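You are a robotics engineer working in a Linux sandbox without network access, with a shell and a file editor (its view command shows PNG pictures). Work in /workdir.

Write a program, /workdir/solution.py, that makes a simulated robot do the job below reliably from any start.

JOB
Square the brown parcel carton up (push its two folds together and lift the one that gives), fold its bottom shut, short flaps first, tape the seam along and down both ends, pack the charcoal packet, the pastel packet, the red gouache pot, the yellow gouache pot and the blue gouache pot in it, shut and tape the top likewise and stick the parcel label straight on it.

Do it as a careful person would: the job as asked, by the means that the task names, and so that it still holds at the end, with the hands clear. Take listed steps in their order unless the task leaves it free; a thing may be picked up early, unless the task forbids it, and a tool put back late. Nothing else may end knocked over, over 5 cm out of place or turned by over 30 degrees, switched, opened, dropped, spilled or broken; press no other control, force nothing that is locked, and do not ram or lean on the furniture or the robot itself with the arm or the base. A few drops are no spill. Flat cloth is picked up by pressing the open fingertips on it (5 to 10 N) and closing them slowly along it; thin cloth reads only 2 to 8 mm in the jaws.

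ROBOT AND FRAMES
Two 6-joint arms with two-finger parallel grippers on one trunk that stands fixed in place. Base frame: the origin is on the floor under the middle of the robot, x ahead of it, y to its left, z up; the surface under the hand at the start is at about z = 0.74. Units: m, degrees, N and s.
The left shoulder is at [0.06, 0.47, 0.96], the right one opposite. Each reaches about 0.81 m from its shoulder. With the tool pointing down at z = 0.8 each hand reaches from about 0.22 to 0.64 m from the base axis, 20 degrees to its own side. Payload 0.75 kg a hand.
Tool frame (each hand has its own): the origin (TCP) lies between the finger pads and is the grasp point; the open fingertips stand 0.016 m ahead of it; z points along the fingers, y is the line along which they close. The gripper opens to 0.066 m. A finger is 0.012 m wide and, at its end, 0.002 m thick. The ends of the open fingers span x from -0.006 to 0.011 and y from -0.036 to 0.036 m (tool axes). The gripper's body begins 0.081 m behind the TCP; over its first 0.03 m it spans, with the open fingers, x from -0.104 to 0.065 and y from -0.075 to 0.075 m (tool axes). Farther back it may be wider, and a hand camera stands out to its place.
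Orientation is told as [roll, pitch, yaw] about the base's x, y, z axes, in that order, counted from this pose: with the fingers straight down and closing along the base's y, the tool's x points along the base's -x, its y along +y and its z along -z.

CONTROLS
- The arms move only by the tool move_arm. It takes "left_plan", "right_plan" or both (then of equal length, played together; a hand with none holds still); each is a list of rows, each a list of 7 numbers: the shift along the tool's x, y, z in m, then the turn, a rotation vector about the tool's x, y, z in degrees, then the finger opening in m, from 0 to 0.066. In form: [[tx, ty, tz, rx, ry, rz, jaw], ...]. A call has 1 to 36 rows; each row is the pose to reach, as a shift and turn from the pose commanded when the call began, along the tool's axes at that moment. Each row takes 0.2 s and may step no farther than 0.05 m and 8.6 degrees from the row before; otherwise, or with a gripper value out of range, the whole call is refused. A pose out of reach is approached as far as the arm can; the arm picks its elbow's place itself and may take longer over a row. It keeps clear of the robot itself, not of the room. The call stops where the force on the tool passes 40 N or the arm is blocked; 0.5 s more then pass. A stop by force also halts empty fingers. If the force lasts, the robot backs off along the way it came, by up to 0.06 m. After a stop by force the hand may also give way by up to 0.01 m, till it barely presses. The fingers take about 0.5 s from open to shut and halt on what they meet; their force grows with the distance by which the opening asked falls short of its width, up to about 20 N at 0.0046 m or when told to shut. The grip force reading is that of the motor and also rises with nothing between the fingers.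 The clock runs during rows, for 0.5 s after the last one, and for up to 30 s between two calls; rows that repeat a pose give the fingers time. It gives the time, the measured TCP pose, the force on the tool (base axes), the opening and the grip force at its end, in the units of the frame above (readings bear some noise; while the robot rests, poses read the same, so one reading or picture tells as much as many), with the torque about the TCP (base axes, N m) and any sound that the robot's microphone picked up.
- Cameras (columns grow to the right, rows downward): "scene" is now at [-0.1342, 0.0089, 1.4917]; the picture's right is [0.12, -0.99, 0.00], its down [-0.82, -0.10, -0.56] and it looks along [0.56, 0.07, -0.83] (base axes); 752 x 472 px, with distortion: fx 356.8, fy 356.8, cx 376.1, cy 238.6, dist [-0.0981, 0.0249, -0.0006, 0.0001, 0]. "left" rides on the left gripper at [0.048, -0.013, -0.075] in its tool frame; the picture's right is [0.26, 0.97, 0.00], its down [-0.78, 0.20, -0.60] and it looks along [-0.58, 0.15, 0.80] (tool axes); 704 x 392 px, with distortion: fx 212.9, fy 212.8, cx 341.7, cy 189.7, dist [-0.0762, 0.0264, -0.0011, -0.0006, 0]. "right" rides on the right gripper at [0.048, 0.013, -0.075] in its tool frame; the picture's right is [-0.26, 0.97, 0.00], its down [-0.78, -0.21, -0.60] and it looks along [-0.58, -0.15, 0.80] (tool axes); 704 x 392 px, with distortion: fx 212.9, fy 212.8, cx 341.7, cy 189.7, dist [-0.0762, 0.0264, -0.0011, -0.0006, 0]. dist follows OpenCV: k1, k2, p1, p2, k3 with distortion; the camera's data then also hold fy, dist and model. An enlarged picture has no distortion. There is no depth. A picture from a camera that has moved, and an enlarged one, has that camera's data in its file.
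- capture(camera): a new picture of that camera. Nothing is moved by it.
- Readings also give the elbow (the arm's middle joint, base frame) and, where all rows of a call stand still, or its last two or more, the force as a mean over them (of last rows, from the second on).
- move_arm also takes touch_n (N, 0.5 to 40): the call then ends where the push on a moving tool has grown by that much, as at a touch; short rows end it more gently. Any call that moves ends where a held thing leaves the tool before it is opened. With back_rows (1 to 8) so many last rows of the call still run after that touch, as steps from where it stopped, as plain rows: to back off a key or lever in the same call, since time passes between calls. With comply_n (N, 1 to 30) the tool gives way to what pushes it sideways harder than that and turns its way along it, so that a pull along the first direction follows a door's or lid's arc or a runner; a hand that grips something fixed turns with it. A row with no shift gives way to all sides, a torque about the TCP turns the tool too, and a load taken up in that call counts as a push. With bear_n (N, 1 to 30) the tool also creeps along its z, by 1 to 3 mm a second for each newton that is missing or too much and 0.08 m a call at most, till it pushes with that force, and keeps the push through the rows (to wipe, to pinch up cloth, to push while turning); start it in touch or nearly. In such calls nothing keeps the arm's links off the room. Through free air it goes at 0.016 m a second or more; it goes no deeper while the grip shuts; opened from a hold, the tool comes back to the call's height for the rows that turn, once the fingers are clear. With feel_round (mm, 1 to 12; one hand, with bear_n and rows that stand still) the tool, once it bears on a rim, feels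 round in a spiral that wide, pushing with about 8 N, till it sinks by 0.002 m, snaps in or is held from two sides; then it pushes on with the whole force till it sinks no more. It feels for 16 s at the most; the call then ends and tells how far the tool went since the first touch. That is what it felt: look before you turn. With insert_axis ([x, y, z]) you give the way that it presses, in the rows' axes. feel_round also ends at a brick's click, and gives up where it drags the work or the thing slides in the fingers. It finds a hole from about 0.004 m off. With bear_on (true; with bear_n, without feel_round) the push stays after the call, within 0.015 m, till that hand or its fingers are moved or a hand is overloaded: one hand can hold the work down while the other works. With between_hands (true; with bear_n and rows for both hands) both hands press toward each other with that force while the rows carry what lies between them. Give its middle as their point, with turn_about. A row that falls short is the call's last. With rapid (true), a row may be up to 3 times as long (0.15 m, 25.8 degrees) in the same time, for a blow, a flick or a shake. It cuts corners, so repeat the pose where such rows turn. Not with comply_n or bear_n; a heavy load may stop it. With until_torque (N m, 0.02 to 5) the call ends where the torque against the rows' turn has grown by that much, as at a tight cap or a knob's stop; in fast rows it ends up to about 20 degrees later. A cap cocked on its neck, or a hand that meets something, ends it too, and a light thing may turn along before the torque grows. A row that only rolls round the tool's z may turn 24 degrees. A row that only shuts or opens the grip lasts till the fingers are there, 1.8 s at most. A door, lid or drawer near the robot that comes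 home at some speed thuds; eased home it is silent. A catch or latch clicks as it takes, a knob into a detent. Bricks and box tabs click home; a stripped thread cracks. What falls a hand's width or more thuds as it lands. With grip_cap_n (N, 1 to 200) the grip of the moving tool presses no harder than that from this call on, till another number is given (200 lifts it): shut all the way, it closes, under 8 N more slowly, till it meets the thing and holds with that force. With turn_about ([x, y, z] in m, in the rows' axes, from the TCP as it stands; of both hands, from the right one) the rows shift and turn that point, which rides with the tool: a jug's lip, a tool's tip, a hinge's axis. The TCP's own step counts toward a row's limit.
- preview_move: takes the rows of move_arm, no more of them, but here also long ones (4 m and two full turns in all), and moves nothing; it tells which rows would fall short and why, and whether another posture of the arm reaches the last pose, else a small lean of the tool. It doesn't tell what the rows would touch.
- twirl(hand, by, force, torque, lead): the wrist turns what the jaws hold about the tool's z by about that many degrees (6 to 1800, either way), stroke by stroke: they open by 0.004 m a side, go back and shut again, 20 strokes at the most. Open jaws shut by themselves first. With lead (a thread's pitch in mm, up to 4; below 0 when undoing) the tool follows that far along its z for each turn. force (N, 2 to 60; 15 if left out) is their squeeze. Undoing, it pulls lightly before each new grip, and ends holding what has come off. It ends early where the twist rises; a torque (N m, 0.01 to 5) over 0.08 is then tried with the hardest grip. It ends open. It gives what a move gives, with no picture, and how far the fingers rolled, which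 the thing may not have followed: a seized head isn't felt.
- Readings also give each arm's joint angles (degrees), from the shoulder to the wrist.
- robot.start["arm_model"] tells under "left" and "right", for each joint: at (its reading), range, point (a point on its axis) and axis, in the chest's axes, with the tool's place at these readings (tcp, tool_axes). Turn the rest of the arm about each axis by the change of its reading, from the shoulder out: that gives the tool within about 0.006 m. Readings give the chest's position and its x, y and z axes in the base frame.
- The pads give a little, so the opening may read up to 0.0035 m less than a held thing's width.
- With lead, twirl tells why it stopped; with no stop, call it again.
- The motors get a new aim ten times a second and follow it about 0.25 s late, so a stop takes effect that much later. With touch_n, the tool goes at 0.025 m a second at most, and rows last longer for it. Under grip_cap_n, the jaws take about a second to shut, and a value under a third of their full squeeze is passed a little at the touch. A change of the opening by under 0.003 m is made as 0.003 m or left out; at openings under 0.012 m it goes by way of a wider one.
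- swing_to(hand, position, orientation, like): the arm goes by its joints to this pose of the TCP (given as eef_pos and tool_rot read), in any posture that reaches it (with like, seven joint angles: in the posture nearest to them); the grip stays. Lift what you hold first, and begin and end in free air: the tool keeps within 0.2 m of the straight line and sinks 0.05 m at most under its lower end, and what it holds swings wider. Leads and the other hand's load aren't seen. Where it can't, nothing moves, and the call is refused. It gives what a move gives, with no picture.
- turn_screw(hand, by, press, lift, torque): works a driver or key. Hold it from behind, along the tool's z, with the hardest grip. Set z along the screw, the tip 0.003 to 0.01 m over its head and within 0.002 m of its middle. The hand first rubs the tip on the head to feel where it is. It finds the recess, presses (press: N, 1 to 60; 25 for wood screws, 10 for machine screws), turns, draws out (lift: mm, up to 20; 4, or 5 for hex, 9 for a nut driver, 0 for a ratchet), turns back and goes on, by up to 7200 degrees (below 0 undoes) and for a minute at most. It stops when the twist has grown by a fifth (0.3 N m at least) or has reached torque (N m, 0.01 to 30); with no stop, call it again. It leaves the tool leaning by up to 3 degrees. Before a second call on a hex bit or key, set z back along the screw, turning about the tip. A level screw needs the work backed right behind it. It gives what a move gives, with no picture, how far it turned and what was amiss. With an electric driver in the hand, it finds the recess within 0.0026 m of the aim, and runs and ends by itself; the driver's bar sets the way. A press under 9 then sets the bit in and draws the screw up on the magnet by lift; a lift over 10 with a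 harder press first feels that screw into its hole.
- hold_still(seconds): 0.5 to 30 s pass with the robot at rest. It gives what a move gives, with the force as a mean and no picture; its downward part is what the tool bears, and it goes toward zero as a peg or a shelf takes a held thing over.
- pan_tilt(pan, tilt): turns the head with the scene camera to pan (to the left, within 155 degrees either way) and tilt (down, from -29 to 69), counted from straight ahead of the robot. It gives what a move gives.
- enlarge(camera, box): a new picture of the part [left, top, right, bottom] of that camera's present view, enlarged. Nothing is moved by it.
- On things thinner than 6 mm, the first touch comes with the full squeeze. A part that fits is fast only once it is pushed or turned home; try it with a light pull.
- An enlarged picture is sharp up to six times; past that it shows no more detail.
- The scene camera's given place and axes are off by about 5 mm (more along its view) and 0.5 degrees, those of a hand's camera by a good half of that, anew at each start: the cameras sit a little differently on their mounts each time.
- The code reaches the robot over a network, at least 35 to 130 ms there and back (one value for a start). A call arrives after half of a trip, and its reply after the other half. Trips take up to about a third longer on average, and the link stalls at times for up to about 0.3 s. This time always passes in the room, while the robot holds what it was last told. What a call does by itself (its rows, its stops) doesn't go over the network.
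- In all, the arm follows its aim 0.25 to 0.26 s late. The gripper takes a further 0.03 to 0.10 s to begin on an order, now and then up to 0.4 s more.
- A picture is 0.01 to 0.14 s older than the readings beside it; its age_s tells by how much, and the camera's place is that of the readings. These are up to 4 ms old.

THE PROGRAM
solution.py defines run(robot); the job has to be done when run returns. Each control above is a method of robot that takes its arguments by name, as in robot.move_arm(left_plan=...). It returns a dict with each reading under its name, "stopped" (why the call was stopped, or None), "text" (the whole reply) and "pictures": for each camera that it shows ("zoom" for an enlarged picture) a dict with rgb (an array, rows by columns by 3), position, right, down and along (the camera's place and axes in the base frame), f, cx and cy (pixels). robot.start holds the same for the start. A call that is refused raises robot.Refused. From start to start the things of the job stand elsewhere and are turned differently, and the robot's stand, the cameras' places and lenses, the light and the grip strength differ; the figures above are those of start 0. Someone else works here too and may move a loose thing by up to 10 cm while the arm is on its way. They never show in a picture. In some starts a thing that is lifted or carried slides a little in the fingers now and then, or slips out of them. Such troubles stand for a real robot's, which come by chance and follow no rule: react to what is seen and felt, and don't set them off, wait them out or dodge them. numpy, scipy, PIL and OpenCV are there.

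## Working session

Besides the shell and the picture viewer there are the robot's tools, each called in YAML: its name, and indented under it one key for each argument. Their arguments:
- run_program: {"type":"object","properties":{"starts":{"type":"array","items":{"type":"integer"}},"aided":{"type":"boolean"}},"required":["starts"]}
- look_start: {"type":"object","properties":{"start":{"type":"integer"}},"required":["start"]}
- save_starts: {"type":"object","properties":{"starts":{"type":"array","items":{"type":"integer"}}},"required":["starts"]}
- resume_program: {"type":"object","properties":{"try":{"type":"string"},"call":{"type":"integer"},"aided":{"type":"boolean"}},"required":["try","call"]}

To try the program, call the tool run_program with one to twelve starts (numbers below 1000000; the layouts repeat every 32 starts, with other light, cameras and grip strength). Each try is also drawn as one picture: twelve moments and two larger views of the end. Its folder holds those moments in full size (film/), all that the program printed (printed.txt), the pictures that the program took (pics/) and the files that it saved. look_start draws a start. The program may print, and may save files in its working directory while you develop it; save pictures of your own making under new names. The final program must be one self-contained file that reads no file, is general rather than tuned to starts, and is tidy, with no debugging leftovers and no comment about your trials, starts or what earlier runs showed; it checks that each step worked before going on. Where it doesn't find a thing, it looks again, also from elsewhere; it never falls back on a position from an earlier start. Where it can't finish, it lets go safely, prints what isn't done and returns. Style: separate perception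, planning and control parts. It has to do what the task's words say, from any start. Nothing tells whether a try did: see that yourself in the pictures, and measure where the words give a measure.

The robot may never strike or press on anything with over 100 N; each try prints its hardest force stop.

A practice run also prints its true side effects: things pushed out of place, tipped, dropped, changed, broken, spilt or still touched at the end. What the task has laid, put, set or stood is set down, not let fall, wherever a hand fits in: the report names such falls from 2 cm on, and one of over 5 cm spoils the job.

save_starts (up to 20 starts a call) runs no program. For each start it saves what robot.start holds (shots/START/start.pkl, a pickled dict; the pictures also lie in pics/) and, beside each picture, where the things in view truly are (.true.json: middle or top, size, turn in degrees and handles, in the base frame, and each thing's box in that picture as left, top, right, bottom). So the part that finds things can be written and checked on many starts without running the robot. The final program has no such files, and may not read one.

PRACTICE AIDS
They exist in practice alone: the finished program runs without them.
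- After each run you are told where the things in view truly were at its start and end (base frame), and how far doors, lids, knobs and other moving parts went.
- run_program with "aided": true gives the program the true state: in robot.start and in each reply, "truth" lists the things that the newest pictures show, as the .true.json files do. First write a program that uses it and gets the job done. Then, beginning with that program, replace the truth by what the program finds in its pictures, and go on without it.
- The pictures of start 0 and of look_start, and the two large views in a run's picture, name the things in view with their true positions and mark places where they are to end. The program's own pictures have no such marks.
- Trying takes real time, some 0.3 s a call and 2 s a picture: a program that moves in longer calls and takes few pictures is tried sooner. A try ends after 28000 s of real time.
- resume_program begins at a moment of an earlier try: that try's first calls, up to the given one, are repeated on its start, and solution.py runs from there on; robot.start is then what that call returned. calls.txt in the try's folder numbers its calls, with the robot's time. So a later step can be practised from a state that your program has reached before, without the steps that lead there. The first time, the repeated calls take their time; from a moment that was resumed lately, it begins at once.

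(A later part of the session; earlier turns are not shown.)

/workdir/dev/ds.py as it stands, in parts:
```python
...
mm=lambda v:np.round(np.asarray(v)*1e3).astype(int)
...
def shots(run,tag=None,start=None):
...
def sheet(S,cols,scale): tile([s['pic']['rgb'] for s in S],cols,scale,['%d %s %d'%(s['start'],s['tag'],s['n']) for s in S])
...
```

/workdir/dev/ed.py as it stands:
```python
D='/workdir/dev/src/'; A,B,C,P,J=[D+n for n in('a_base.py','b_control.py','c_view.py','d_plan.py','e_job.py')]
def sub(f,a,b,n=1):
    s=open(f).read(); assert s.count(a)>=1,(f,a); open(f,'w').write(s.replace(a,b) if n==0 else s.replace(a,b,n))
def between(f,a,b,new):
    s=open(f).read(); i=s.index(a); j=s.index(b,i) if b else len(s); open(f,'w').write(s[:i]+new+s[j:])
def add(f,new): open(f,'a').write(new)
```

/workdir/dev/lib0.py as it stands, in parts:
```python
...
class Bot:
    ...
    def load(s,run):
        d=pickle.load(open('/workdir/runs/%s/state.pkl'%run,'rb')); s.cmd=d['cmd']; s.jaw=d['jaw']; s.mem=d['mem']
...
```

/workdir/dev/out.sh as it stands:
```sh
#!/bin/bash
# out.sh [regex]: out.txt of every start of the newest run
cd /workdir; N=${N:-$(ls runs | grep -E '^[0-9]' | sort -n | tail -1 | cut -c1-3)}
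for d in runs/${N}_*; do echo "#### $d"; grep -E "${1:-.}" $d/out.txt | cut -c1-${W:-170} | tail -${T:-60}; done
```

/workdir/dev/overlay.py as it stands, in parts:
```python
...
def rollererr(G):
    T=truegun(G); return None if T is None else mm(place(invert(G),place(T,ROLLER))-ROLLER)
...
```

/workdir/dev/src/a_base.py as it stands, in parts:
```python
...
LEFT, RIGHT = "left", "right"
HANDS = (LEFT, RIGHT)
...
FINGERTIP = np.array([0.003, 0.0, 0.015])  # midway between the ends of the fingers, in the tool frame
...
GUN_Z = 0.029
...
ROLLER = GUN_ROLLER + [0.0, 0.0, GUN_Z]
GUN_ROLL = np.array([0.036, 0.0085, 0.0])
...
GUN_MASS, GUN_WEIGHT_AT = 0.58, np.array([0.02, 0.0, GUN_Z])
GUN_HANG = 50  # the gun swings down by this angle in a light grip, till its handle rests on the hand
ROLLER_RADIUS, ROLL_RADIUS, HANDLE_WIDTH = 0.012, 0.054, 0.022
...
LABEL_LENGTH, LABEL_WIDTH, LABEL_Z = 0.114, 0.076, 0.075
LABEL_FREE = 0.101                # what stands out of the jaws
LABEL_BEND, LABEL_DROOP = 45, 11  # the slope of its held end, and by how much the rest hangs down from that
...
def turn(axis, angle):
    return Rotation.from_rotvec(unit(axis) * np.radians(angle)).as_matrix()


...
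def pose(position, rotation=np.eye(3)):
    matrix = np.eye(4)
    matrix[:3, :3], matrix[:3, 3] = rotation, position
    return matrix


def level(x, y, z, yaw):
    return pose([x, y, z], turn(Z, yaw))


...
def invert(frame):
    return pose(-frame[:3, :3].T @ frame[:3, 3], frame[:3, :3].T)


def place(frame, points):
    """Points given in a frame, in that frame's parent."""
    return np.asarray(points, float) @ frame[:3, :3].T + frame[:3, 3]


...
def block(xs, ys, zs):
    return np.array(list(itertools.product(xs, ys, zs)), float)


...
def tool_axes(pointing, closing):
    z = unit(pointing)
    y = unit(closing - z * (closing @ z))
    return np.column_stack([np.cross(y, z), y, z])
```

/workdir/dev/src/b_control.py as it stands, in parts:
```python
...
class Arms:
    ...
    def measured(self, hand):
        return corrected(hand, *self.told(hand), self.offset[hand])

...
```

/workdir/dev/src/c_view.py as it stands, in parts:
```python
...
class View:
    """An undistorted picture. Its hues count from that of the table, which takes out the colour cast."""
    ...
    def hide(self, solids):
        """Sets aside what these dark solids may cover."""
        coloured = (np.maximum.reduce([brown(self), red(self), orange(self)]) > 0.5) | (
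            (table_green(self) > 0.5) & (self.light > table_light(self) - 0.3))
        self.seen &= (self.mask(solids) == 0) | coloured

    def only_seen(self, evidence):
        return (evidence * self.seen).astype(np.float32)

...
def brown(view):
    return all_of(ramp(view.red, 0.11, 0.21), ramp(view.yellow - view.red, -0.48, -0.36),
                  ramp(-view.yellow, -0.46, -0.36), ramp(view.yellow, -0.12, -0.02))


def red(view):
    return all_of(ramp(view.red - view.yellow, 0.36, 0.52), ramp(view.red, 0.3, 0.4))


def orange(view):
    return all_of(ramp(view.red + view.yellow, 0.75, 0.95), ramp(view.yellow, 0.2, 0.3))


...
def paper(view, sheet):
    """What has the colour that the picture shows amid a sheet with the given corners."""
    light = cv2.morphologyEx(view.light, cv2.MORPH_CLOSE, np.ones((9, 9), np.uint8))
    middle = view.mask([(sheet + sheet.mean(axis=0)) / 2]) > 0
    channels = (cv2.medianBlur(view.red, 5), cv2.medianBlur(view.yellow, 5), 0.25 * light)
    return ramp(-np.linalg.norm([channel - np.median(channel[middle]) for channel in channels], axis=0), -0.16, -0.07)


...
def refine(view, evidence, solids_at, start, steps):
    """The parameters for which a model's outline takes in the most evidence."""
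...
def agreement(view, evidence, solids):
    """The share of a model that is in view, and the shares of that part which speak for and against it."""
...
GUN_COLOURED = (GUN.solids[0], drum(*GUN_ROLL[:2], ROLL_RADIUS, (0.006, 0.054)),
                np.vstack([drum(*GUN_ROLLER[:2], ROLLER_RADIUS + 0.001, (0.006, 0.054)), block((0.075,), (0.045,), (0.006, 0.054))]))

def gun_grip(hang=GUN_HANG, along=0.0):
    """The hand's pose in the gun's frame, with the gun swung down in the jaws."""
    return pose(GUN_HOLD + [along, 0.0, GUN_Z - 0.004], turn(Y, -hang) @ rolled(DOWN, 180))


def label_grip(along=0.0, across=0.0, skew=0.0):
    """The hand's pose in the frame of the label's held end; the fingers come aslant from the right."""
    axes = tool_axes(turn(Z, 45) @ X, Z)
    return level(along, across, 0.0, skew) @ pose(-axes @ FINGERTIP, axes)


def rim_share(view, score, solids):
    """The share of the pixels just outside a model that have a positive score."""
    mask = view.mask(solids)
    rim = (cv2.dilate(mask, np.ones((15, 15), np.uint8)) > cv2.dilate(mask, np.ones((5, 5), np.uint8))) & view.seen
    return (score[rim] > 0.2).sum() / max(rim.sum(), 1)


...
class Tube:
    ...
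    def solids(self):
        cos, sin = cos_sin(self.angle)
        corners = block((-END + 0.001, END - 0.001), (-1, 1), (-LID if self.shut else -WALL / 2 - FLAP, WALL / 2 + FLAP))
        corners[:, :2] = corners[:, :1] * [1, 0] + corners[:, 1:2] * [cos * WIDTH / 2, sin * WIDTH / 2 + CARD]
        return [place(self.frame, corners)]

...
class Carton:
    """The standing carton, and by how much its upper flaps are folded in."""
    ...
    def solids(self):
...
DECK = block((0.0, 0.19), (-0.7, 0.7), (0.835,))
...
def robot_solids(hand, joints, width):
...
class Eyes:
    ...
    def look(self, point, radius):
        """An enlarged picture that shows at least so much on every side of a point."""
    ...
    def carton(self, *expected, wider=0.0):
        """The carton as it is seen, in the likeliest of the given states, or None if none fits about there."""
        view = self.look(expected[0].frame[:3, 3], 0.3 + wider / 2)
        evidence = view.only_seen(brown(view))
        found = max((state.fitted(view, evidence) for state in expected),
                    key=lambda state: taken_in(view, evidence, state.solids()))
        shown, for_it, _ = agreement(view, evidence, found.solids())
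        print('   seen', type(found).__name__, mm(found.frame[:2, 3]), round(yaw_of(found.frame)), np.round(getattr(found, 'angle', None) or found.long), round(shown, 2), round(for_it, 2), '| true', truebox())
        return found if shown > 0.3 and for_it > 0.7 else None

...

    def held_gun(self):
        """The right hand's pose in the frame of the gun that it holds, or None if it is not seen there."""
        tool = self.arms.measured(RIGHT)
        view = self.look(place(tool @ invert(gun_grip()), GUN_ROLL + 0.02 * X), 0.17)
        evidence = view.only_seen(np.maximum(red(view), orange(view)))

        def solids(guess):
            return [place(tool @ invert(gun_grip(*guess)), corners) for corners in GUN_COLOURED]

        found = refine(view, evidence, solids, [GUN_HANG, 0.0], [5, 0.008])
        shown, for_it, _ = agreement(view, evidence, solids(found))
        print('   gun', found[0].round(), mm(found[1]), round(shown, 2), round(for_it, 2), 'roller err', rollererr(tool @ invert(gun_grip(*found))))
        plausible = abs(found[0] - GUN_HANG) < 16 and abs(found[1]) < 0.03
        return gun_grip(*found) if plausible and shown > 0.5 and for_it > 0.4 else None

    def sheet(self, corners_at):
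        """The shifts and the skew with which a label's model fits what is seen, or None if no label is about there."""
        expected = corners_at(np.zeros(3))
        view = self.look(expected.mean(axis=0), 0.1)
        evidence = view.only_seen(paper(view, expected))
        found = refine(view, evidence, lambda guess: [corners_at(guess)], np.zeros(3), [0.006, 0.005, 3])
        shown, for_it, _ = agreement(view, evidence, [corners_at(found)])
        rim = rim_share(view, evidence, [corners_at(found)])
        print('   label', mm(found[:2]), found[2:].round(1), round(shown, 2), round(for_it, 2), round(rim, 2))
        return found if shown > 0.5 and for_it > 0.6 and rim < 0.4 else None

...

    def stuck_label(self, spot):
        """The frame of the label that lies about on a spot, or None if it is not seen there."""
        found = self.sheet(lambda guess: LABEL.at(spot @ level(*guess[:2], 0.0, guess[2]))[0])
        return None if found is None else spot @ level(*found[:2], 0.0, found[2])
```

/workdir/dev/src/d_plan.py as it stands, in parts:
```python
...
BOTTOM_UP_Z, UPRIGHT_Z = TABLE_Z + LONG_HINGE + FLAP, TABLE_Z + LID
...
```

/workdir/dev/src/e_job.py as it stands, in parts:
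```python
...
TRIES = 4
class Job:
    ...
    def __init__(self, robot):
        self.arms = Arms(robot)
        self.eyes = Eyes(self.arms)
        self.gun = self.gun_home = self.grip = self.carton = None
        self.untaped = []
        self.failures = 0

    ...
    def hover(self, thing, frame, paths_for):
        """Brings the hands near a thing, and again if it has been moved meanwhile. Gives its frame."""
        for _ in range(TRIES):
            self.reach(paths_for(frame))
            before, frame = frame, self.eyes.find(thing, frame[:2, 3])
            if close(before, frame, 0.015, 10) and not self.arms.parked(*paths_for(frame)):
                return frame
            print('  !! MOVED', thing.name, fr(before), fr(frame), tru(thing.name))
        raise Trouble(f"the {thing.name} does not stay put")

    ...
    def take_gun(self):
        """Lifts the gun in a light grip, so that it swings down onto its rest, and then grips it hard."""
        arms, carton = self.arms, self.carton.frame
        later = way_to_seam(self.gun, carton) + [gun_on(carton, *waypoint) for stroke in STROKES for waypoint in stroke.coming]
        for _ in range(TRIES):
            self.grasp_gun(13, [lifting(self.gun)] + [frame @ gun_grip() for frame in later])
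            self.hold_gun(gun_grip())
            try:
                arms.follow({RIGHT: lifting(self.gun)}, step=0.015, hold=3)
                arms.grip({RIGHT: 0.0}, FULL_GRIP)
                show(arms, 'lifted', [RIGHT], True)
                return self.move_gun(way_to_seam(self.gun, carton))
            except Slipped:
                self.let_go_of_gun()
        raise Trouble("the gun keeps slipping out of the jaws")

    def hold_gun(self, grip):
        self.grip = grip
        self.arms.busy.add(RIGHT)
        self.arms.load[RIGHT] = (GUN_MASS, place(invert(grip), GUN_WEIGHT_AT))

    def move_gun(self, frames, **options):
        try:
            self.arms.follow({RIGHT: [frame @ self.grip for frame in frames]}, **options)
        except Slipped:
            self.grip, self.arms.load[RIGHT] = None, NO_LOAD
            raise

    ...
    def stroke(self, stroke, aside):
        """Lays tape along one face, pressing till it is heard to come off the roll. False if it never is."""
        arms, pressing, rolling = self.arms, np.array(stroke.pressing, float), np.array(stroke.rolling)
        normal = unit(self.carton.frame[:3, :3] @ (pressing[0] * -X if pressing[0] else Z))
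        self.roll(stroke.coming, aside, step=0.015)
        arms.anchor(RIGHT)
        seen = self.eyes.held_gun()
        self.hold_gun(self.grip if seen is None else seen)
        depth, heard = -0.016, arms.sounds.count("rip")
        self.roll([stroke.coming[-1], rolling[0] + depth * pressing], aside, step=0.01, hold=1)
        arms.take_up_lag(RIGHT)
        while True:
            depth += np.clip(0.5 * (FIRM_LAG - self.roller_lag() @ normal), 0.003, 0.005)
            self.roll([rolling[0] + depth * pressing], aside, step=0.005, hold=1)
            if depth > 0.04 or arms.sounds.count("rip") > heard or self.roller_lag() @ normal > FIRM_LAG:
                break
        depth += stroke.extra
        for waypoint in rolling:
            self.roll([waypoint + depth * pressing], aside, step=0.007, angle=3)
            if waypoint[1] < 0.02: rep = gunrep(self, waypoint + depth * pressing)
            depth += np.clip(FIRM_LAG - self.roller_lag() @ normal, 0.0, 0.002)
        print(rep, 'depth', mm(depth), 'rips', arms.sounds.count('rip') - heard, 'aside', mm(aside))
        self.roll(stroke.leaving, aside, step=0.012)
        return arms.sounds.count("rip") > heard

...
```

resume_program:
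  try: "059_start0"
  call: 581
  aided: true

```text
start 0: the program ran to its end; ended at 1459 s after 105 calls; force stops 0; side effects: none; picture: runs/064_start0/film.png
truly, at the start (base frame, m): brown parcel carton middle [0.34, 0.088, 0.742], turned -90.0 degrees; charcoal packet middle [0.259, 0.335, 0.76], turned 120.0 degrees; brown parcel carton inside top [0.295, 0.088, 0.828], turned -90.0 degrees; pastel packet middle [0.333, 0.378, 0.759], turned 120.0 degrees; red gouache pot middle [0.453, 0.499, 0.774], turned 120.0 degrees; yellow gouache pot middle [0.498, 0.422, 0.774], turned 120.0 degrees; blue gouache pot middle [0.41, 0.423, 0.774], turned 120.0 degrees; parcel label middle [0.384, -0.462, 0.815], turned -90.0 degrees; brown parcel carton back wall middle [0.34, -0.082, 0.752], turned to 178.0 degrees (shut 90.0, open 0.0); brown parcel carton back top flap middle [0.434, -0.082, 0.752], turned to 0.0 degrees (shut 90.0, open 0.0); brown parcel carton left wall middle [0.34, 0.123, 0.749], turned to 2.0 degrees (shut 90.0, open 0.0); brown parcel carton back bottom flap middle [0.246, -0.082, 0.752], turned to 0.0 degrees (shut 90.0, open 0.0); brown parcel carton front top flap middle [0.434, 0.088, 0.742], turned to 0.0 degrees (shut 90.0, open 0.0); brown parcel carton left top flap middle [0.43, 0.123, 0.749], turned to 0.0 degrees (shut 90.0, open 0.0); brown parcel carton front bottom flap middle [0.246, 0.088, 0.742], turned to 0.0 degrees (shut 90.0, open 0.0); brown parcel carton left bottom flap middle [0.25, 0.123, 0.749], turned to 0.0 degrees (shut 90.0, open 0.0)
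truly, at the end (base frame, m): brown parcel carton middle [0.434, -0.003, 0.792], turned -105.0 degrees; charcoal packet middle [0.349, 0.073, 0.76], turned 164.0 degrees; brown parcel carton inside top [0.35, 0.02, 0.749], turned -105.0 degrees; pastel packet middle [0.337, -0.037, 0.759], turned 163.0 degrees; red gouache pot middle [0.409, -0.007, 0.769], turned 92.0 degrees; yellow gouache pot middle [0.372, 0.009, 0.769], turned 116.0 degrees; blue gouache pot middle [0.33, 0.02, 0.77], turned 104.0 degrees; parcel label middle [0.384, -0.002, 0.846], turned -15.0 degrees; parcel goods board middle [0.368, 0.398, 0.744], turned 120.0 degrees; brown parcel carton left top flap middle [0.372, 0.094, 0.84], turned to 90.0 degrees (shut 90.0, open 0.0); red tape gun middle [0.356, -0.305, 0.769], turned 2.0 degrees; brown parcel carton left wall middle [0.382, 0.136, 0.794], turned to 88.8 degrees (shut 90.0, open 0.0); brown parcel carton right top flap middle [0.33, -0.057, 0.84], turned to 90.0 degrees (shut 90.0, open 0.0); brown parcel carton right wall middle [0.318, -0.099, 0.794], turned to 88.8 degrees (shut 90.0, open 0.0); label feeder middle [0.41, -0.462, 0.777], turned -90.0 degrees; brown parcel carton back top flap middle [0.308, 0.028, 0.845], turned to 89.9 degrees (shut 90.0, open 0.0)
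truly, parts that move: brown parcel carton back wall turns from 90 (shut) to 0 (open) degrees: 178 at the start, 45 to 178 on the way, 91.2 at the end; brown parcel carton back top flap turns from 90 (shut) to 0 (open) degrees: 0 at the start, -70.7 to 90.3 on the way, 89.9 at the end; brown parcel carton left wall turns from 90 (shut) to 0 (open) degrees: 2 at the start, 2 to 135 on the way, 88.8 at the end; brown parcel carton back bottom flap turns from 90 (shut) to 0 (open) degrees: 0 at the start, 0 to 90.5 on the way, 89.5 at the end; brown parcel carton front top flap turns from 90 (shut) to 0 (open) degrees: 0 at the start, -51.7 to 90.3 on the way, 90.3 at the end; brown parcel carton left top flap turns from 90 (shut) to 0 (open) degrees: 0 at the start, -13.5 to 141.8 on the way, 90 at the end; brown parcel carton front bottom flap turns from 90 (shut) to 0 (open) degrees: 0 at the start, 0 to 90.4 on the way, 89.2 at the end; brown parcel carton left bottom flap turns from 90 (shut) to 0 (open) degrees: 0 at the start, -8.8 to 157.1 on the way, 89.7 at the end
```

```bash
cd /workdir; dev/out.sh; cd dev; python3 - <<'E'
from ds import *
S=shots(64); S=[s for s in S if s['tag'][0]=='L']+S[-3:]
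sheet(S,4,0.45)
E
```

```text
#### runs/064_start0
restored 059_start0 s14 0.0
   seen Carton [381 -92] -35 [90. 90.] 1.0 0.78 | true in [376 -93 749] y-35.0
   seen Carton [380 -91] -35 [90. 90.] 0.93 0.8 | true in [376 -93 749] y-35.0
590 carry 0 gap -9 give 9 hold z -5 rest 18 wallz 794 F 22 4
591 carry 4 gap -8 give 8 hold z -3 rest 17 wallz 794 F -3 -3
   seen Carton [352  21] -104 [90. 90.] 1.0 0.76 | true in [350  21 749] y-105.0
== putt @608 t=1350.7
   seen Carton [352  22] -104 [90. 90.] 1.0 0.76 | true in [350  21 749] y-105.0
[619] peeled r p[ 379 -472  969] e[ 2  0 -2] w0
     [ 409 -464  925] y-91.0 t55 z[879 971]
   seen Carton [351  21] -104 [90. 90.] 1.0 0.76 | true [350  19 794] y-105
[623] hover r p[400  -1 971] e[-3  2  0] w0
     [402  31 926] y-15.0 t55 z[879 972]
   label [-12  14] [-0.2] 0.95 0.98 0.15
[626] hover r p[391  -3 953] e[ 2  1 -4] w0
     [393  29 908] y-16.0 t55 z[862 954]
   label [-12  13] [0.5] 0.94 0.98 0.15
[629] laid r p[380 -42 887] e[0 0 5] w0
     [385   6 866] y-15.0 t11 z[845 887]
[635] off r p[367 -91 963] e[ 0 -1  1] w12
     [384  -1 852] y-15.0 t12 z[845 859]
== stic @636 t=1409.3
   seen Carton [352  21] -104 [90. 90.] 1.0 0.68 | true [350  19 794] y-105
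   seen Carton [351  22] -104 [90. 90.] 1.0 0.68 | true [350  19 794] y-105
   seen Carton [352  22] -105 [90. 90.] 1.0 0.69 | true [350  19 794] y-105
   seen Carton [352  20] -103 [90. 90.] 1.0 0.68 | true [350  19 794] y-105
  !! TROUBLE 650 the carton is not to be seen
   seen Carton [352  21] -104 [90. 90.] 1.0 0.68 | true [350  19 794] y-105
   seen Carton [352  22] -105 [90. 90.] 1.0 0.68 | true [350  19 794] y-105
   seen Carton [352  22] -105 [90. 90.] 1.0 0.68 | true [350  19 794] y-105
   seen Carton [353  21] -104 [90. 90.] 1.0 0.68 | true [350  19 794] y-105
  !! TROUBLE 662 the carton is not to be seen
   seen Carton [352  20] -104 [90. 90.] 1.0 0.68 | true [350  19 794] y-105
   seen Carton [351  21] -104 [90. 90.] 1.0 0.67 | true [350  19 794] y-105
   seen Carton [353  22] -105 [90. 90.] 1.0 0.68 | true [350  19 794] y-105
   seen Carton [352  20] -104 [90. 90.] 1.0 0.68 | true [350  19 794] y-105
  !! TROUBLE 674 the carton is not to be seen
   seen Carton [352  21] -104 [90. 90.] 1.0 0.68 | true [350  19 794] y-105
   seen Carton [352  21] -104 [90. 90.] 1.0 0.68 | true [350  19 794] y-105
   seen Carton [352  22] -105 [90. 90.] 1.0 0.69 | true [350  19 794] y-105
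   seen Carton [352  20] -103 [90. 90.] 1.0 0.68 | true [350  19 794] y-105
  !! TROUBLE 686 the carton is not to be seen
insist:1077 < find_carton:1098 < look_at_carton:1661 < rub_label:2175 < attempt:1620 < attempt:1625 < main:2318 
ERROR Trouble('the carton is not to be seen')
```

View /workdir/dev/a.png

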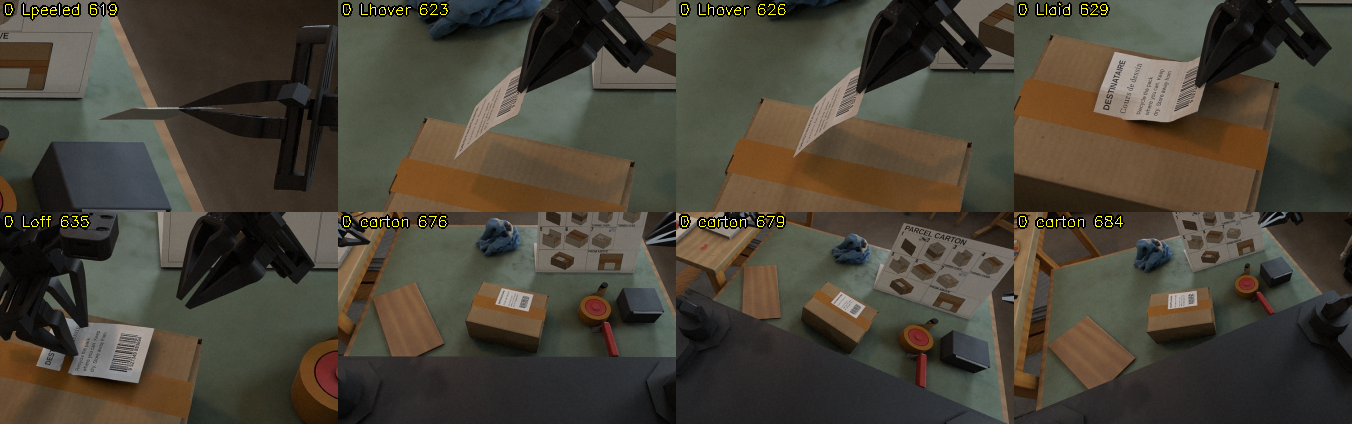

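```bash
cd /workdir && python3 - <<'E'
import sys; sys.path.insert(0,'/workdir/dev')
from ed import *
between(C,'''def label_grip(''','''def rim_share(''','''def label_grip(across=0.0, skew=0.0):
    """The hand's pose in the frame of the label's held end; the fingers come aslant from the right."""
    axes = tool_axes(turn(Z, 45) @ X, Z)
    return level(0.0, across, 0.0, skew) @ pose(-axes @ FINGERTIP, axes)


def hanging_label(tool, error, across, skew):
    """Corners of the label in a hand, whose place is in error by so much toward the label's free end."""
    sheet = block((LABEL_FREE - LABEL_LENGTH, LABEL_FREE), (-LABEL_WIDTH / 2, LABEL_WIDTH / 2), (0.0,))
    return place(tool @ invert(label_grip(across, skew)), sheet @ turn(Y, LABEL_DROOP).T + error * turn(Y, -LABEL_BEND) @ X)


''')
between(C,'''        tool = self.arms.measured(RIGHT)
        free = block((0.0, LABEL_FREE)''','''    def stuck_label''','''        found = self.sheet(lambda guess: hanging_label(self.arms.measured(RIGHT), *guess))
        return None if found is None else label_grip(*found[1:])

''')
sub(C,'''        shown, for_it, _ = agreement(view, evidence, found.solids())''','''        shown, for_it, _ = agreement(view, np.maximum(evidence, orange(view)), found.solids())''')
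E
cd dev; python3 - <<'E'
from ds import *
for run in (62,63,64):
  S=shots(run)
  for s in S:
    if s['tag'] in('Lhover','Lover'):
        v=View(s['pic'],s['mount'],s['hue']); v.hide([DECK]+[c for h in HANDS for c in robot_solids(h,s['q'][h],s['width'][h])])
        at=lambda g:hanging_label(s['tool'][RIGHT],*g); ev=v.only_seen(paper(v,at(np.zeros(3))))
        f=refine(v,ev,lambda g:[at(g)],np.zeros(3),[.006,.005,3]); t=s['now']['parcel label']
        print(run,mm(f[:2]),f[2].round(1),'nominal err',mm(at(np.zeros(3)).mean(0)-t['centre']),'fit err',mm(at(f).mean(0)-t['centre']),np.round(agreement(v,ev,[at(f)]),2))
s=[s for s in S if s['tag']=='carton'][-1]; v=View(s['pic'],s['mount'],s['hue'])
print(agreement(v,np.maximum(brown(v),orange(v)),Carton(level(.352,.021,UPRIGHT_Z,-104),(90,90),(90,90)).solids()))
E
sed -n '/^class Tube/,/^class Room/p' src/c_view.py
```

```text
62 [ 6 -2] 5.7 nominal err [-4 -2  1] fit err [-1  4  1] [0.93 0.96 0.04]
63 [5 5] 0.8 nominal err [-5 -1  2] fit err [1 2 2] [0.87 0.96 0.04]
63 [4 5] 0.2 nominal err [-5 -1  3] fit err [1 2 3] [0.86 0.94 0.04]
64 [6 6] 1.1 nominal err [-7  1  2] fit err [1 5 3] [0.89 0.95 0.05]
64 [6 5] 1.1 nominal err [-7  1  3] fit err [0 5 3] [0.88 0.95 0.05]
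(np.float64(1.0), np.float64(0.8028837379083774), np.float64(0.1752752935450508))
class Tube:
    """The carton lying on a long wall, with its walls at an angle to each other and its far flaps shut or straight."""
    x: float
    y: float
    yaw: float
    angle: float
    shut: bool = False

    @classmethod
    def of(cls, flat, angle):
        """The flat carton, opened to an angle."""
        return cls(*place(flat, (cos_sin(angle)[0] - 1) * WIDTH / 2 * X)[:2], yaw_of(flat), angle)

    @property
    def frame(self):
        height = TABLE_Z + CARD + cos_sin(self.angle)[1] * WIDTH / 2
        return pose([self.x, self.y, height], turn(Z, self.yaw) @ turn(X, 90))

    @property
    def flat(self):
        """The frame that it has when it is pressed flat."""
        return level(self.x, self.y, TABLE_Z, self.yaw) @ pose((1 - cos_sin(self.angle)[0]) * WIDTH / 2 * X)

    def solids(self):
        cos, sin = cos_sin(self.angle)
        corners = block((-END + 0.001, END - 0.001), (-1, 1), (-LID if self.shut else -WALL / 2 - FLAP, WALL / 2 + FLAP))
        corners[:, :2] = corners[:, :1] * [1, 0] + corners[:, 1:2] * [cos * WIDTH / 2, sin * WIDTH / 2 + CARD]
        return [place(self.frame, corners)]

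    def fitted(self, view, evidence):
        return fit_carton(view, evidence, lambda guess: Tube(*guess, self.shut), [self.x, self.y, self.yaw, self.angle],
                          [0 if self.shut else 8])


@dataclass(frozen=True)
class Carton:
    """The standing carton, and by how much its upper flaps are folded in."""
    frame: np.ndarray
    short: tuple = (0.0, 0.0)
    long: tuple = (0.0, 0.0)

    def solids(self):
        solids = [block((-END, END), (-SIDE, SIDE), (TABLE_Z - self.frame[2, 3], LONG_HINGE))]
        for angles, axis, reach, half, height in ((self.short, X, END, SIDE - 0.006, SHORT_HINGE),
                                                  (self.long, Y, SIDE, END - 0.004, LONG_HINGE)):
            for side, angle in zip((-1, 1), angles):
                cos, sin = cos_sin(angle)
                axes = np.column_stack([cos * Z - sin * side * axis, np.cross(Z, axis), sin * Z + cos * side * axis])
                hinge = side * (reach - CARD / 2) * axis + height * Z
                solids.append(place(pose(hinge, axes), block((0, FLAP), (-half, half), (-CARD / 2, CARD / 2))))
        return [place(self.frame, corners) for corners in solids]

    def sprung(self):
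        """The states that it may be in once its folded long flaps are let go."""
        return [replace(self, long=(angle, angle)) for angle in (45, 90)]

    def fitted(self, view, evidence):
        def carton(guess):
            return Carton(level(*guess[:2], self.frame[2, 3], guess[2]), self.short, tuple(guess[3:]))

        return fit_carton(view, evidence, carton, [*self.frame[:2, 3], yaw_of(self.frame), *self.long],
                          [6 * (angle < 80) for angle in self.long])


def taped(view, carton, spot):
    """Whether a spot on the seam's line differs in colour from the card beside it; None if it is not in view."""
    def colour(across):
        points = place(carton, np.add(spot, across * Y) + block((-0.002, 0, 0.002), (-0.008, 0, 0.008), (0,)))
        seen = view.sample(view.seen.astype(np.float32), points).min() > 0.5
        return np.median([view.sample(hue, points) for hue in (view.red, view.yellow)], axis=1) if seen else None

    on, *beside = map(colour, (0.0, -0.044, 0.044))
    contrasts = [np.linalg.norm(on - card) for card in beside if card is not None and on is not None]
    print('%.2f' % min(contrasts, default=9), end=' ')
    return bool(min(contrasts) > 0.05) if contrasts else None


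class Room:
```

```bash
cd /workdir && python3 - <<'E'
import sys; sys.path.insert(0,'/workdir/dev')
from ed import *
sub(C,'''        evidence = view.only_seen(brown(view))
        found = max(''','''        evidence = view.only_seen(np.maximum(brown(view), np.minimum(orange(view), 0)))
        found = max(''')
E
cd dev; cat > gunfit.py <<'E'
from ds import *
def truegun(s,like):
    t=s['now'].get('red tape gun')
    if not t: return None
    c=np.array(t['centre']); R=Rotation.align_vectors([np.array(t['handles'][0])-c,like[:3,1]],[[-.094,-.0165,0],Y],weights=[np.inf,1])[0].as_matrix()
    return pose(c-GUN_Z*R[:,2],R)
def view(s):
    v=View(s['pic'],s['mount'],s['hue']); v.hide([DECK]+[c for h in HANDS for c in robot_solids(h,s['q'][h],s['width'][h])]); return v
if __name__=='__main__':
  for run in (61,59,54):
    for s in shots(run,'held_gun')[:8 if run==59 else 5]:
        v=view(s); T=s['tool'][RIGHT]; N=T@invert(gun_grip()); G=truegun(s,N)
        if G is None: continue
        out=[]
        def err(g): F=T@invert(gun_grip(*g)); return mm(place(invert(F),place(G,ROLLER))-ROLLER)
        ev=v.only_seen(np.maximum(red(v),orange(v)))
        f=refine(v,ev,lambda g:[place(T@invert(gun_grip(*g)),c) for c in GUN_COLOURED],[50,0],[5,.008]); out.append((f[0].round(),mm(f[1]),err(f)))
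        f=refine(v,ev,lambda g:[place(T@invert(gun_grip(*g)),c) for c in GUN_COLOURED[:2]],[50,0],[5,.008]); out.append((f[0].round(),mm(f[1]),err(f)))
        f=refine(v,ev,lambda g:[place(T@invert(gun_grip(*g)),c) for c in GUN_COLOURED[:2]],[50],[5]); out.append((f[0].round(),err(f)))
        L=invert(G)@T; print(run,s['start'],s['n'],'nom',err([50,0]),'|',' | '.join(' '.join(map(str,o)) for o in out),'| true',mm(L[:3,3]-gun_grip()[:3,3]))
E
python3 gunfit.py
```

```text
61 6 162 nom [2 7 6] | 51.0 -14 [-12   7  10] | 51.0 -20 [-19   7  11] | 51.0 [ 2  7 11] | true [-2 -5 -7]
61 6 184 nom [6 8 9] | 52.0 -21 [-16   8  15] | 52.0 -21 [-16   8  15] | 51.0 [ 6  8 13] | true [-6 -5 -6]
61 6 202 nom [5 3 5] | 53.0 -27 [-23   3  14] | 53.0 -28 [-24   3  14] | 52.0 [ 5  3 11] | true [-6 -6 -4]
61 6 221 nom [10  1  2] | 48.0 -8 [ 3  1 -4] | 45.0 -12 [ -2   1 -14] | 45.0 [ 10   1 -15] | true [-11  -4   3]
59 0 204 nom [7 4 4] | 49.0 -4 [4 4 3] | 49.0 -23 [-16   4   1] | 49.0 [8 4 1] | true [-7 -1 -2]
59 0 269 nom [ 17 -15  19] | 45.0 -25 [ -6 -15   2] | 45.0 -115 [-96 -15   0] | 44.0 [ 19 -15  -2] | true [-21  -2 -11]
59 0 508 nom [ 7  5 10] | 49.0 -4 [4 5 6] | 49.0 -25 [-17   5   7] | 49.0 [8 5 6] | true [-7 -2 -4]
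59 1 157 nom [9 5 7] | 48.0 -4 [5 5 0] | 48.0 -23 [-14   5   1] | 48.0 [9 5 2] | true [-8 -1 -1]
59 1 414 nom [9 4 0] | 50.0 -5 [4 4 1] | 50.0 -26 [-17   4   1] | 50.0 [9 4 2] | true [-9 -1  0]
59 2 191 nom [7 1 8] | 50.0 -4 [3 1 8] | 49.0 -19 [-12   1   4] | 49.0 [7 1 4] | true [-6  2 -8]
59 2 217 nom [7 5 8] | 50.0 -3 [5 5 8] | 49.0 -18 [-10   5   4] | 49.0 [8 5 6] | true [-6  3 -8]
59 2 227 nom [7 4 7] | 50.0 -3 [4 4 6] | 48.0 -18 [-11   4   1] | 49.0 [7 4 3] | true [-5  3 -8]
54 5 142 nom [6 3 2] | 50.0 0 [6 3 2] | 50.0 -40 [-34   3   2] | 50.0 [6 3 2] | true [-5  1  1]
54 5 195 nom [10 -3  4] | 49.0 -7 [ 3 -3  0] | 49.0 -24 [-15  -3   2] | 49.0 [10 -3  0] | true [-10   1  -1]
54 5 209 nom [ 9 -2  4] | 49.0 -6 [ 4 -2  0] | 49.0 -42 [-33  -2   0] | 49.0 [ 9 -2  2] | true [-9  1  0]
```

```bash
cd /workdir/dev; python3 - <<'E'
from gunfit import *
ims=[]
for run in (61,59):
    for s in shots(run,'held_gun')[:12]:
        v=view(s); T=s['tool'][RIGHT]; N=T@invert(gun_grip()); G=truegun(s,N)
        if G is None: continue
        def err(g): F=T@invert(gun_grip(*g)); return mm(place(invert(F),place(G,ROLLER))-ROLLER)
        ev=v.only_seen(np.maximum(red(v),orange(v))); out=[]
        for e in (ev,np.where(ev>0,ev,2.5*ev)):
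            f=refine(v,e,lambda g:[place(T@invert(gun_grip(g[0],-.007)),c) for c in GUN_COLOURED],[49],[5]); out.append((f[0].round(1),err([f[0],-.007])))
        f=refine(v,e,lambda g:[place(T@invert(gun_grip(*g)),c) for c in GUN_COLOURED],[49,-.007],[5,.008]); out.append((f[0].round(),mm(f[1]),err(f)))
        print(run,s['start'],s['n'],'nom',err([49,-.007]),'|',' | '.join(' '.join(map(str,o)) for o in out))
E
```

```text
61 6 162 nom [-5  7  3] | 51.2 [-5  7 10] | 51.2 [-5  7 10] | 51.0 -13 [-11   7  11]
61 6 184 nom [-1  8  5] | 51.0 [-1  8 12] | 50.9 [-1  8 12] | 52.0 -21 [-16   8  14]
61 6 202 nom [-1  3  1] | 51.4 [-2  3 10] | 51.6 [-2  3 10] | 53.0 -26 [-22   3  15]
61 6 221 nom [ 3  1 -2] | 48.6 [ 3  1 -3] | 49.5 [3 1 0] | 49.0 -8 [ 3  1 -1]
59 0 204 nom [1 4 1] | 49.3 [0 4 2] | 49.3 [0 4 2] | 49.0 -4 [4 4 3]
59 0 269 nom [ 10 -15  15] | 44.9 [ 12 -15   1] | 44.7 [ 12 -15   0] | 45.0 -24 [ -6 -15   2]
59 0 508 nom [1 5 7] | 48.8 [1 5 6] | 49.0 [1 5 7] | 49.0 -4 [4 5 6]
59 1 157 nom [2 5 4] | 48.0 [2 5 0] | 48.0 [2 5 0] | 48.0 -4 [5 5 0]
59 1 414 nom [ 2  4 -4] | 50.5 [2 4 2] | 50.5 [2 4 2] | 50.0 -5 [4 4 2]
59 2 191 nom [0 1 5] | 49.8 [0 1 7] | 49.8 [0 1 7] | 50.0 -4 [3 1 7]
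59 2 217 nom [1 5 5] | 50.0 [0 5 8] | 50.0 [0 5 9] | 50.0 -3 [5 5 8]
59 2 227 nom [0 4 4] | 49.6 [0 4 6] | 49.6 [0 4 6] | 50.0 -3 [4 4 6]
59 2 237 nom [1 3 4] | 49.5 [0 3 6] | 49.5 [0 3 6] | 50.0 -3 [5 3 6]
59 2 320 nom [ -9   1 -15] | 57.1 [-10   1  12] | 57.1 [-10   1  12] | 57.0 7 [ 4  1 11]
59 2 344 nom [ -8   5 -17] | 57.3 [-9  5 10] | 57.3 [-9  5 10] | 57.0 7 [4 5 9]
59 2 354 nom [ -8   4 -15] | 57.1 [-9  4 12] | 57.0 [-9  4 12] | 57.0 6 [ 4  4 11]
```

```bash
cd /workdir && python3 - <<'E'
import sys; sys.path.insert(0,'/workdir/dev')
from ed import *
between(C,'''    def held_gun(self):''','''    def sheet(''','''    def held_gun(self, before, doubt):
        """The hang and slide of the gun in the right hand, sought within a doubt of the earlier ones; None if not seen."""
        tool = self.arms.measured(RIGHT)
        view = self.look(place(tool @ invert(gun_grip()), GUN_ROLL + 0.02 * X), 0.17)
        evidence = view.only_seen(np.maximum(red(view), orange(view)))

        def solids(guess):
            return [place(tool @ invert(gun_grip(*guess)), corners) for corners in GUN_COLOURED]

        found = refine(view, evidence, solids, before, doubt)
        shown, for_it, _ = agreement(view, evidence, solids(found))
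        print('   gun', found[0].round(), mm(found[1]), round(shown, 2), round(for_it, 2), 'roller err', rollererr(tool @ invert(gun_grip(*found))))
        plausible = abs(found[0] - GUN_HANG) < 16 and abs(found[1]) < 0.03
        return found if plausible and shown > 0.5 and for_it > 0.4 else None

''')
sub(C,'def gun_grip(hang=GUN_HANG, along=0.0):','def gun_grip(hang=GUN_HANG, slide=GUN_SLIDE):')
sub(C,'GUN_HOLD + [along, 0.0,','GUN_HOLD + [slide, 0.0,')
sub(A,'''GUN_HANG = 50  # the gun swings down by this angle in a light grip, till its handle rests on the hand''','''GUN_HANG, GUN_SLIDE = 50, -0.005  # how it swings down and slides in a light grip, till its handle rests on the hand''')
sub(J,'self.gun = self.gun_home = self.grip = self.carton = None','self.gun = self.gun_home = self.hang = self.grip = self.carton = None')
sub(J,'self.hold_gun(gun_grip())','self.hold_gun((GUN_HANG, GUN_SLIDE))')
between(J,'''    def hold_gun(self, grip):''','''    def move_gun(''','''    def hold_gun(self, hang):
        self.hang, self.grip = hang, gun_grip(*hang)
        self.arms.busy.add(RIGHT)
        self.arms.load[RIGHT] = (GUN_MASS, place(invert(self.grip), GUN_WEIGHT_AT))

    def look_at_held_gun(self, sideways):
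        """How far the gun has slid along its handle shows only where the camera sees it from the side."""
        seen = self.eyes.held_gun(self.hang, (5, 0.008 * sideways))
        self.hold_gun(self.hang if seen is None else seen)

''')
sub(J,'''        seen = self.eyes.held_gun()
        self.hold_gun(self.grip if seen is None else seen)
''','''        self.look_at_held_gun(sideways=False)
''')
sub(J,'''        for _ in range(TRIES):
            for stroke in list(self.untaped):''','''        for _ in range(TRIES):
            self.look_at_held_gun(sideways=True)
            for stroke in list(self.untaped):''')
E
grep -n "held_gun" dev/*.py | grep -v gunfit; for s in 0 2; do echo "## $s"; sed -n '/== s2/,/== s3/p' runs/059_start$s/out.txt | cut -c1-150 | grep -v "^   seen" | awk '/^   T/{printf " %s\n",$0;next}{printf "%s",$0}' | cut -c1-190; done
```

```text
dev/t3.py:7:for s in shots(49,'held_gun'):
## 0
== s2 @54 t=98.9flat [472  22 740] y-92 goal [475  20 740] y-93[81] pre l p[483 232 760] e[ 3 10  0] w66 | r p[ 472 -154  772] e[  4 -10  -1] w66    T bw=178 lw=2
[82] th20 l p[484 233 760] e[ 4 12 -1] w66 | r p[ 475 -149  821] e[  6 -12  -5] w66    T bw=165 lw=14
[83] th38 l p[483 235 759] e[ 3 12 -5] w66 | r p[ 475 -129  873] e[  5 -13  -2] w66    T bw=144 lw=35
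[84] th56 l p[482 237 762] e[ 2  9 -4] w66 | r p[477 -92 921] e[ 6 -7  6] w66    T bw=122 lw=57
[85] th74 l p[482 237 768] e[2 3 0] w66 | r p[477 -44 945] e[ 4 -3  8] w66    T bw=100 lw=79
[86] th90 l p[480 240 767] e[ 0  2 -2] w66 | r p[476   2 951] e[ 2 -2  7] w66    T bw=84 lw=95
  [87] heard thud[87] over l p[476 172 928] e[-2  1 -2] w66 | r p[474  -8 957] e[ 0 -1  7] w66    T bw=141 lw=38
    T bw=141 lw=38
  !! TROUBLE 93 the carton does not stay open[109] pre l p[479 174 766] e[ 2 -1  2] w66 | r p[ 472 -162  881] e[1 0 0] w66    T bw=147 lw=32
[110] th49 l p[480 177 766] e[ 3 -2  0] w66 | r p[ 471 -146  899] e[ 0  0 -4] w66    T bw=148 lw=31
[111] th59 l p[482 180 767] e[ 5 -2  0] w66 | r p[ 472 -127  920] e[ 1  0 -2] w66    T bw=148 lw=31
[112] th69 l p[479 183 769] e[ 3 -2  1] w66 | r p[ 471 -102  934] e[-1 -1  0] w66    T bw=148 lw=31
[113] th79 l p[481 186 769] e[ 4 -2  1] w66 | r p[471 -74 942] e[-2  0 -1] w66    T bw=148 lw=31
[114] th89 l p[480 189 769] e[ 3 -1  0] w66 | r p[474 -47 944] e[ 0 -1 -2] w66    T bw=148 lw=31
[115] over l p[477 121 930] e[ 2 -2  1] w66 | r p[474 -55 949] e[ 0  0 -3] w66    T bw=148 lw=31
    T bw=148 lw=31
  !! TROUBLE 121 the carton does not stay open[132] pre l p[483 181 760] e[ 4 12 -3] w66 | r p[ 477 -188  860] e[  6 -11   1] w66    T bw=148 lw=31
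[133] th44 l p[483 183 759] e[ 4 11 -5] w66 | r p[ 477 -168  895] e[ 6 -8  7] w66    T bw=135 lw=44
[134] th56 l p[483 185 763] e[ 4  9 -4] w66 | r p[ 478 -143  922] e[ 6 -5  9] w66    T bw=120 lw=59
[135] th68 l p[482 186 767] e[2 6 0] w66 | r p[ 477 -112  939] e[ 4 -3  9] w65    T bw=106 lw=73
[136] th80 l p[482 187 767] e[ 3  4 -2] w66 | r p[477 -79 949] e[ 3 -2  9] w65    T bw=94 lw=85
[137] th90 l p[480 187 768] e[ 1  2 -1] w66 | r p[477 -50 951] e[ 2 -1  8] w66    T bw=84 lw=95
[138] over l p[481 124 925] e[ 4  6 -5] w66 | r p[479 -67 951] e[ 4 -6  3] w66    T bw=45 lw=135
    T bw=93 lw=86
== s3 @144 t=356.4
## 2
== s2 @54 t=105.7flat [485  20 740] y-91 goal [485  20 740] y-90[86] pre l p[494 225 763] e[5 5 4] w66 | r p[ 490 -149  778] e[ 3 -4  5] w66    T bw=178 lw=2
[87] th20 l p[492 217 764] e[ 3 -2  3] w66 | r p[ 485 -140  825] e[-1 -2 -2] w66    T bw=178 lw=2
[88] th38 l p[489 221 763] e[ 1  0 -1] w66 | r p[ 487 -120  871] e[ 0 -1 -4] w66    T bw=178 lw=2
[89] th56 l p[490 226 766] e[ 2 -1  0] w66 | r p[487 -88 913] e[ 0 -1 -2] w66    T bw=178 lw=2
[90] th74 l p[491 231 768] e[ 3 -1  0] w66 | r p[487 -45 938] e[-1 -2  0] w66    T bw=178 lw=2
[91] th90 l p[491 236 768] e[ 2 -1  0] w66 | r p[487   2 945] e[-1  0  1] w66    T bw=178 lw=2
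[92] over l p[488 169 927] e[ 0  0 -3] w66 | r p[489 -11 948] e[ 1 -1 -2] w66    T bw=178 lw=2
    T bw=178 lw=2
  !! TROUBLE 98 the carton does not stay open[119] pre l p[493 224 759] e[ 5 11 -1] w66 | r p[ 494 -162  774] e[  3 -11  -1] w66    T bw=178 lw=2
[120] th20 l p[495 225 759] e[ 6 12 -3] w66 | r p[ 497 -160  822] e[  7 -16  -6] w66    T bw=177 lw=2
[121] th38 l p[494 227 758] e[ 5 12 -6] w66 | r p[ 497 -136  878] e[  6 -11   0] w66    T bw=143 lw=36
[122] th56 l p[491 229 760] e[ 3  9 -6] w66 | r p[ 496 -101  920] e[ 6 -7  4] w66    T bw=122 lw=57
[123] th74 l p[492 230 767] e[ 4  4 -1] w66 | r p[495 -52 945] e[ 4 -4  6] w66    T bw=100 lw=79
[124] th90 l p[491 232 768] e[ 2  1 -1] w66 | r p[493  -5 951] e[ 2 -1  5] w66    T bw=83 lw=96
[125] over l p[492 167 928] e[ 3  5 -2] w66 | r p[495 -19 953] e[ 4 -3  1] w66    T bw=45 lw=135
    T bw=102 lw=77
== s3 @131 t=307.6
```

```bash
cd /workdir/dev && python3 - <<'E'
from ds import *
for st,a,b in ((2,66,87),(0,66,82),(1,66,84)):
    L=pickle.load(open('/workdir/runs/059_start%d/log.pkl'%st,'rb')); print('##',st)
    for n,name,kw,r,w in L:
        if a<=n<=b and name=='move_arm': print(n,'told',mm(r['left_eef_pos'])[1:],mm(r['right_eef_pos'])[1:],'prev wanted',mm(w[LEFT][1:3,3]),mm(w[RIGHT][1:3,3]))
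E
```

```text
## 2
66 told [235 841] [-118  846] prev wanted [149 846] [-109  846]
67 told [238 841] [-180  851] prev wanted [243 840] [-109  846]
69 told [241 781] [-179  797] prev wanted [243 840] [-170  853]
70 told [241 762] [-179  795] prev wanted [243 780] [-170  793]
71 told [241 760] [-179  795] prev wanted [243 760] [-170  793]
72 told [241 760] [-179  795] prev wanted [243 758] [-170  793]
73 told [242 773] [-179  794] prev wanted [244 754] [-170  792]
74 told [242 774] [-179  770] prev wanted [243 775] [-170  792]
75 told [242 774] [-179  769] prev wanted [243 775] [-170  767]
76 told [242 774] [-179  766] prev wanted [243 775] [-170  765]
77 told [242 775] [-179  765] prev wanted [243 775] [-170  763]
78 told [241 775] [-179  764] prev wanted [243 775] [-170  761]
79 told [241 776] [-181  785] prev wanted [244 775] [-169  760]
80 told [231 763] [-170  775] prev wanted [244 775] [-170  788]
81 told [239 769] [-180  782] prev wanted [234 760] [-161  773]
82 told [230 760] [-169  773] prev wanted [243 772] [-170  785]
83 told [240 772] [-180  780] prev wanted [234 760] [-161  773]
84 told [232 763] [-170  771] prev wanted [243 772] [-170  785]
85 told [237 771] [-180  784] prev wanted [234 760] [-161  773]
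86 told [220 766] [-159  778] prev wanted [243 772] [-170  785]
87 told [213 766] [-150  825] prev wanted [219 760] [-146  773]
## 0
66 told [242 842] [-115  847] prev wanted [149 846] [-109  846]
67 told [242 842] [-173  852] prev wanted [245 840] [-109  846]
69 told [242 783] [-173  794] prev wanted [245 840] [-168  853]
70 told [244 763] [-173  794] prev wanted [245 780] [-168  793]
71 told [244 760] [-173  794] prev wanted [245 760] [-168  793]
72 told [244 760] [-173  794] prev wanted [245 758] [-168  793]
73 told [244 760] [-174  793] prev wanted [245 756] [-168  793]
74 told [245 773] [-174  792] prev wanted [245 754] [-168  793]
75 told [245 774] [-174  769] prev wanted [245 775] [-168  793]
76 told [245 774] [-174  766] prev wanted [245 775] [-168  767]
77 told [245 775] [-174  766] prev wanted [245 775] [-168  765]
78 told [245 775] [-174  766] prev wanted [245 775] [-168  763]
79 told [245 776] [-176  785] prev wanted [245 775] [-167  761]
80 told [235 761] [-164  775] prev wanted [245 775] [-168  788]
81 told [230 762] [-159  774] prev wanted [236 760] [-159  773]
82 told [231 762] [-154  823] prev wanted [221 760] [-144  773]
## 1
66 told [250 843] [-110  852] prev wanted [154 846] [-104  846]
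67 told [252 843] [-164  856] prev wanted [251 840] [-104  846]
69 told [253 785] [-166  799] prev wanted [251 840] [-161  853]
70 told [254 765] [-167  798] prev wanted [251 780] [-161  793]
71 told [254 761] [-167  798] prev wanted [251 760] [-161  793]
72 told [254 760] [-167  798] prev wanted [251 758] [-161  793]
73 told [254 760] [-167  797] prev wanted [251 756] [-161  793]
74 told [255 775] [-167  796] prev wanted [251 754] [-161  793]
75 told [255 776] [-168  770] prev wanted [251 775] [-161  793]
76 told [255 776] [-169  768] prev wanted [251 775] [-161  767]
77 told [255 776] [-169  768] prev wanted [251 775] [-161  765]
78 told [255 776] [-168  768] prev wanted [251 775] [-161  763]
79 told [255 777] [-167  790] prev wanted [252 775] [-161  762]
80 told [244 763] [-156  778] prev wanted [252 775] [-161  788]
81 told [253 772] [-166  785] prev wanted [242 760] [-152  773]
82 told [244 761] [-157  776] prev wanted [251 772] [-161  785]
83 told [253 772] [-164  786] prev wanted [242 760] [-152  773]
84 told [245 763] [-156  776] prev wanted [251 772] [-161  785]
```

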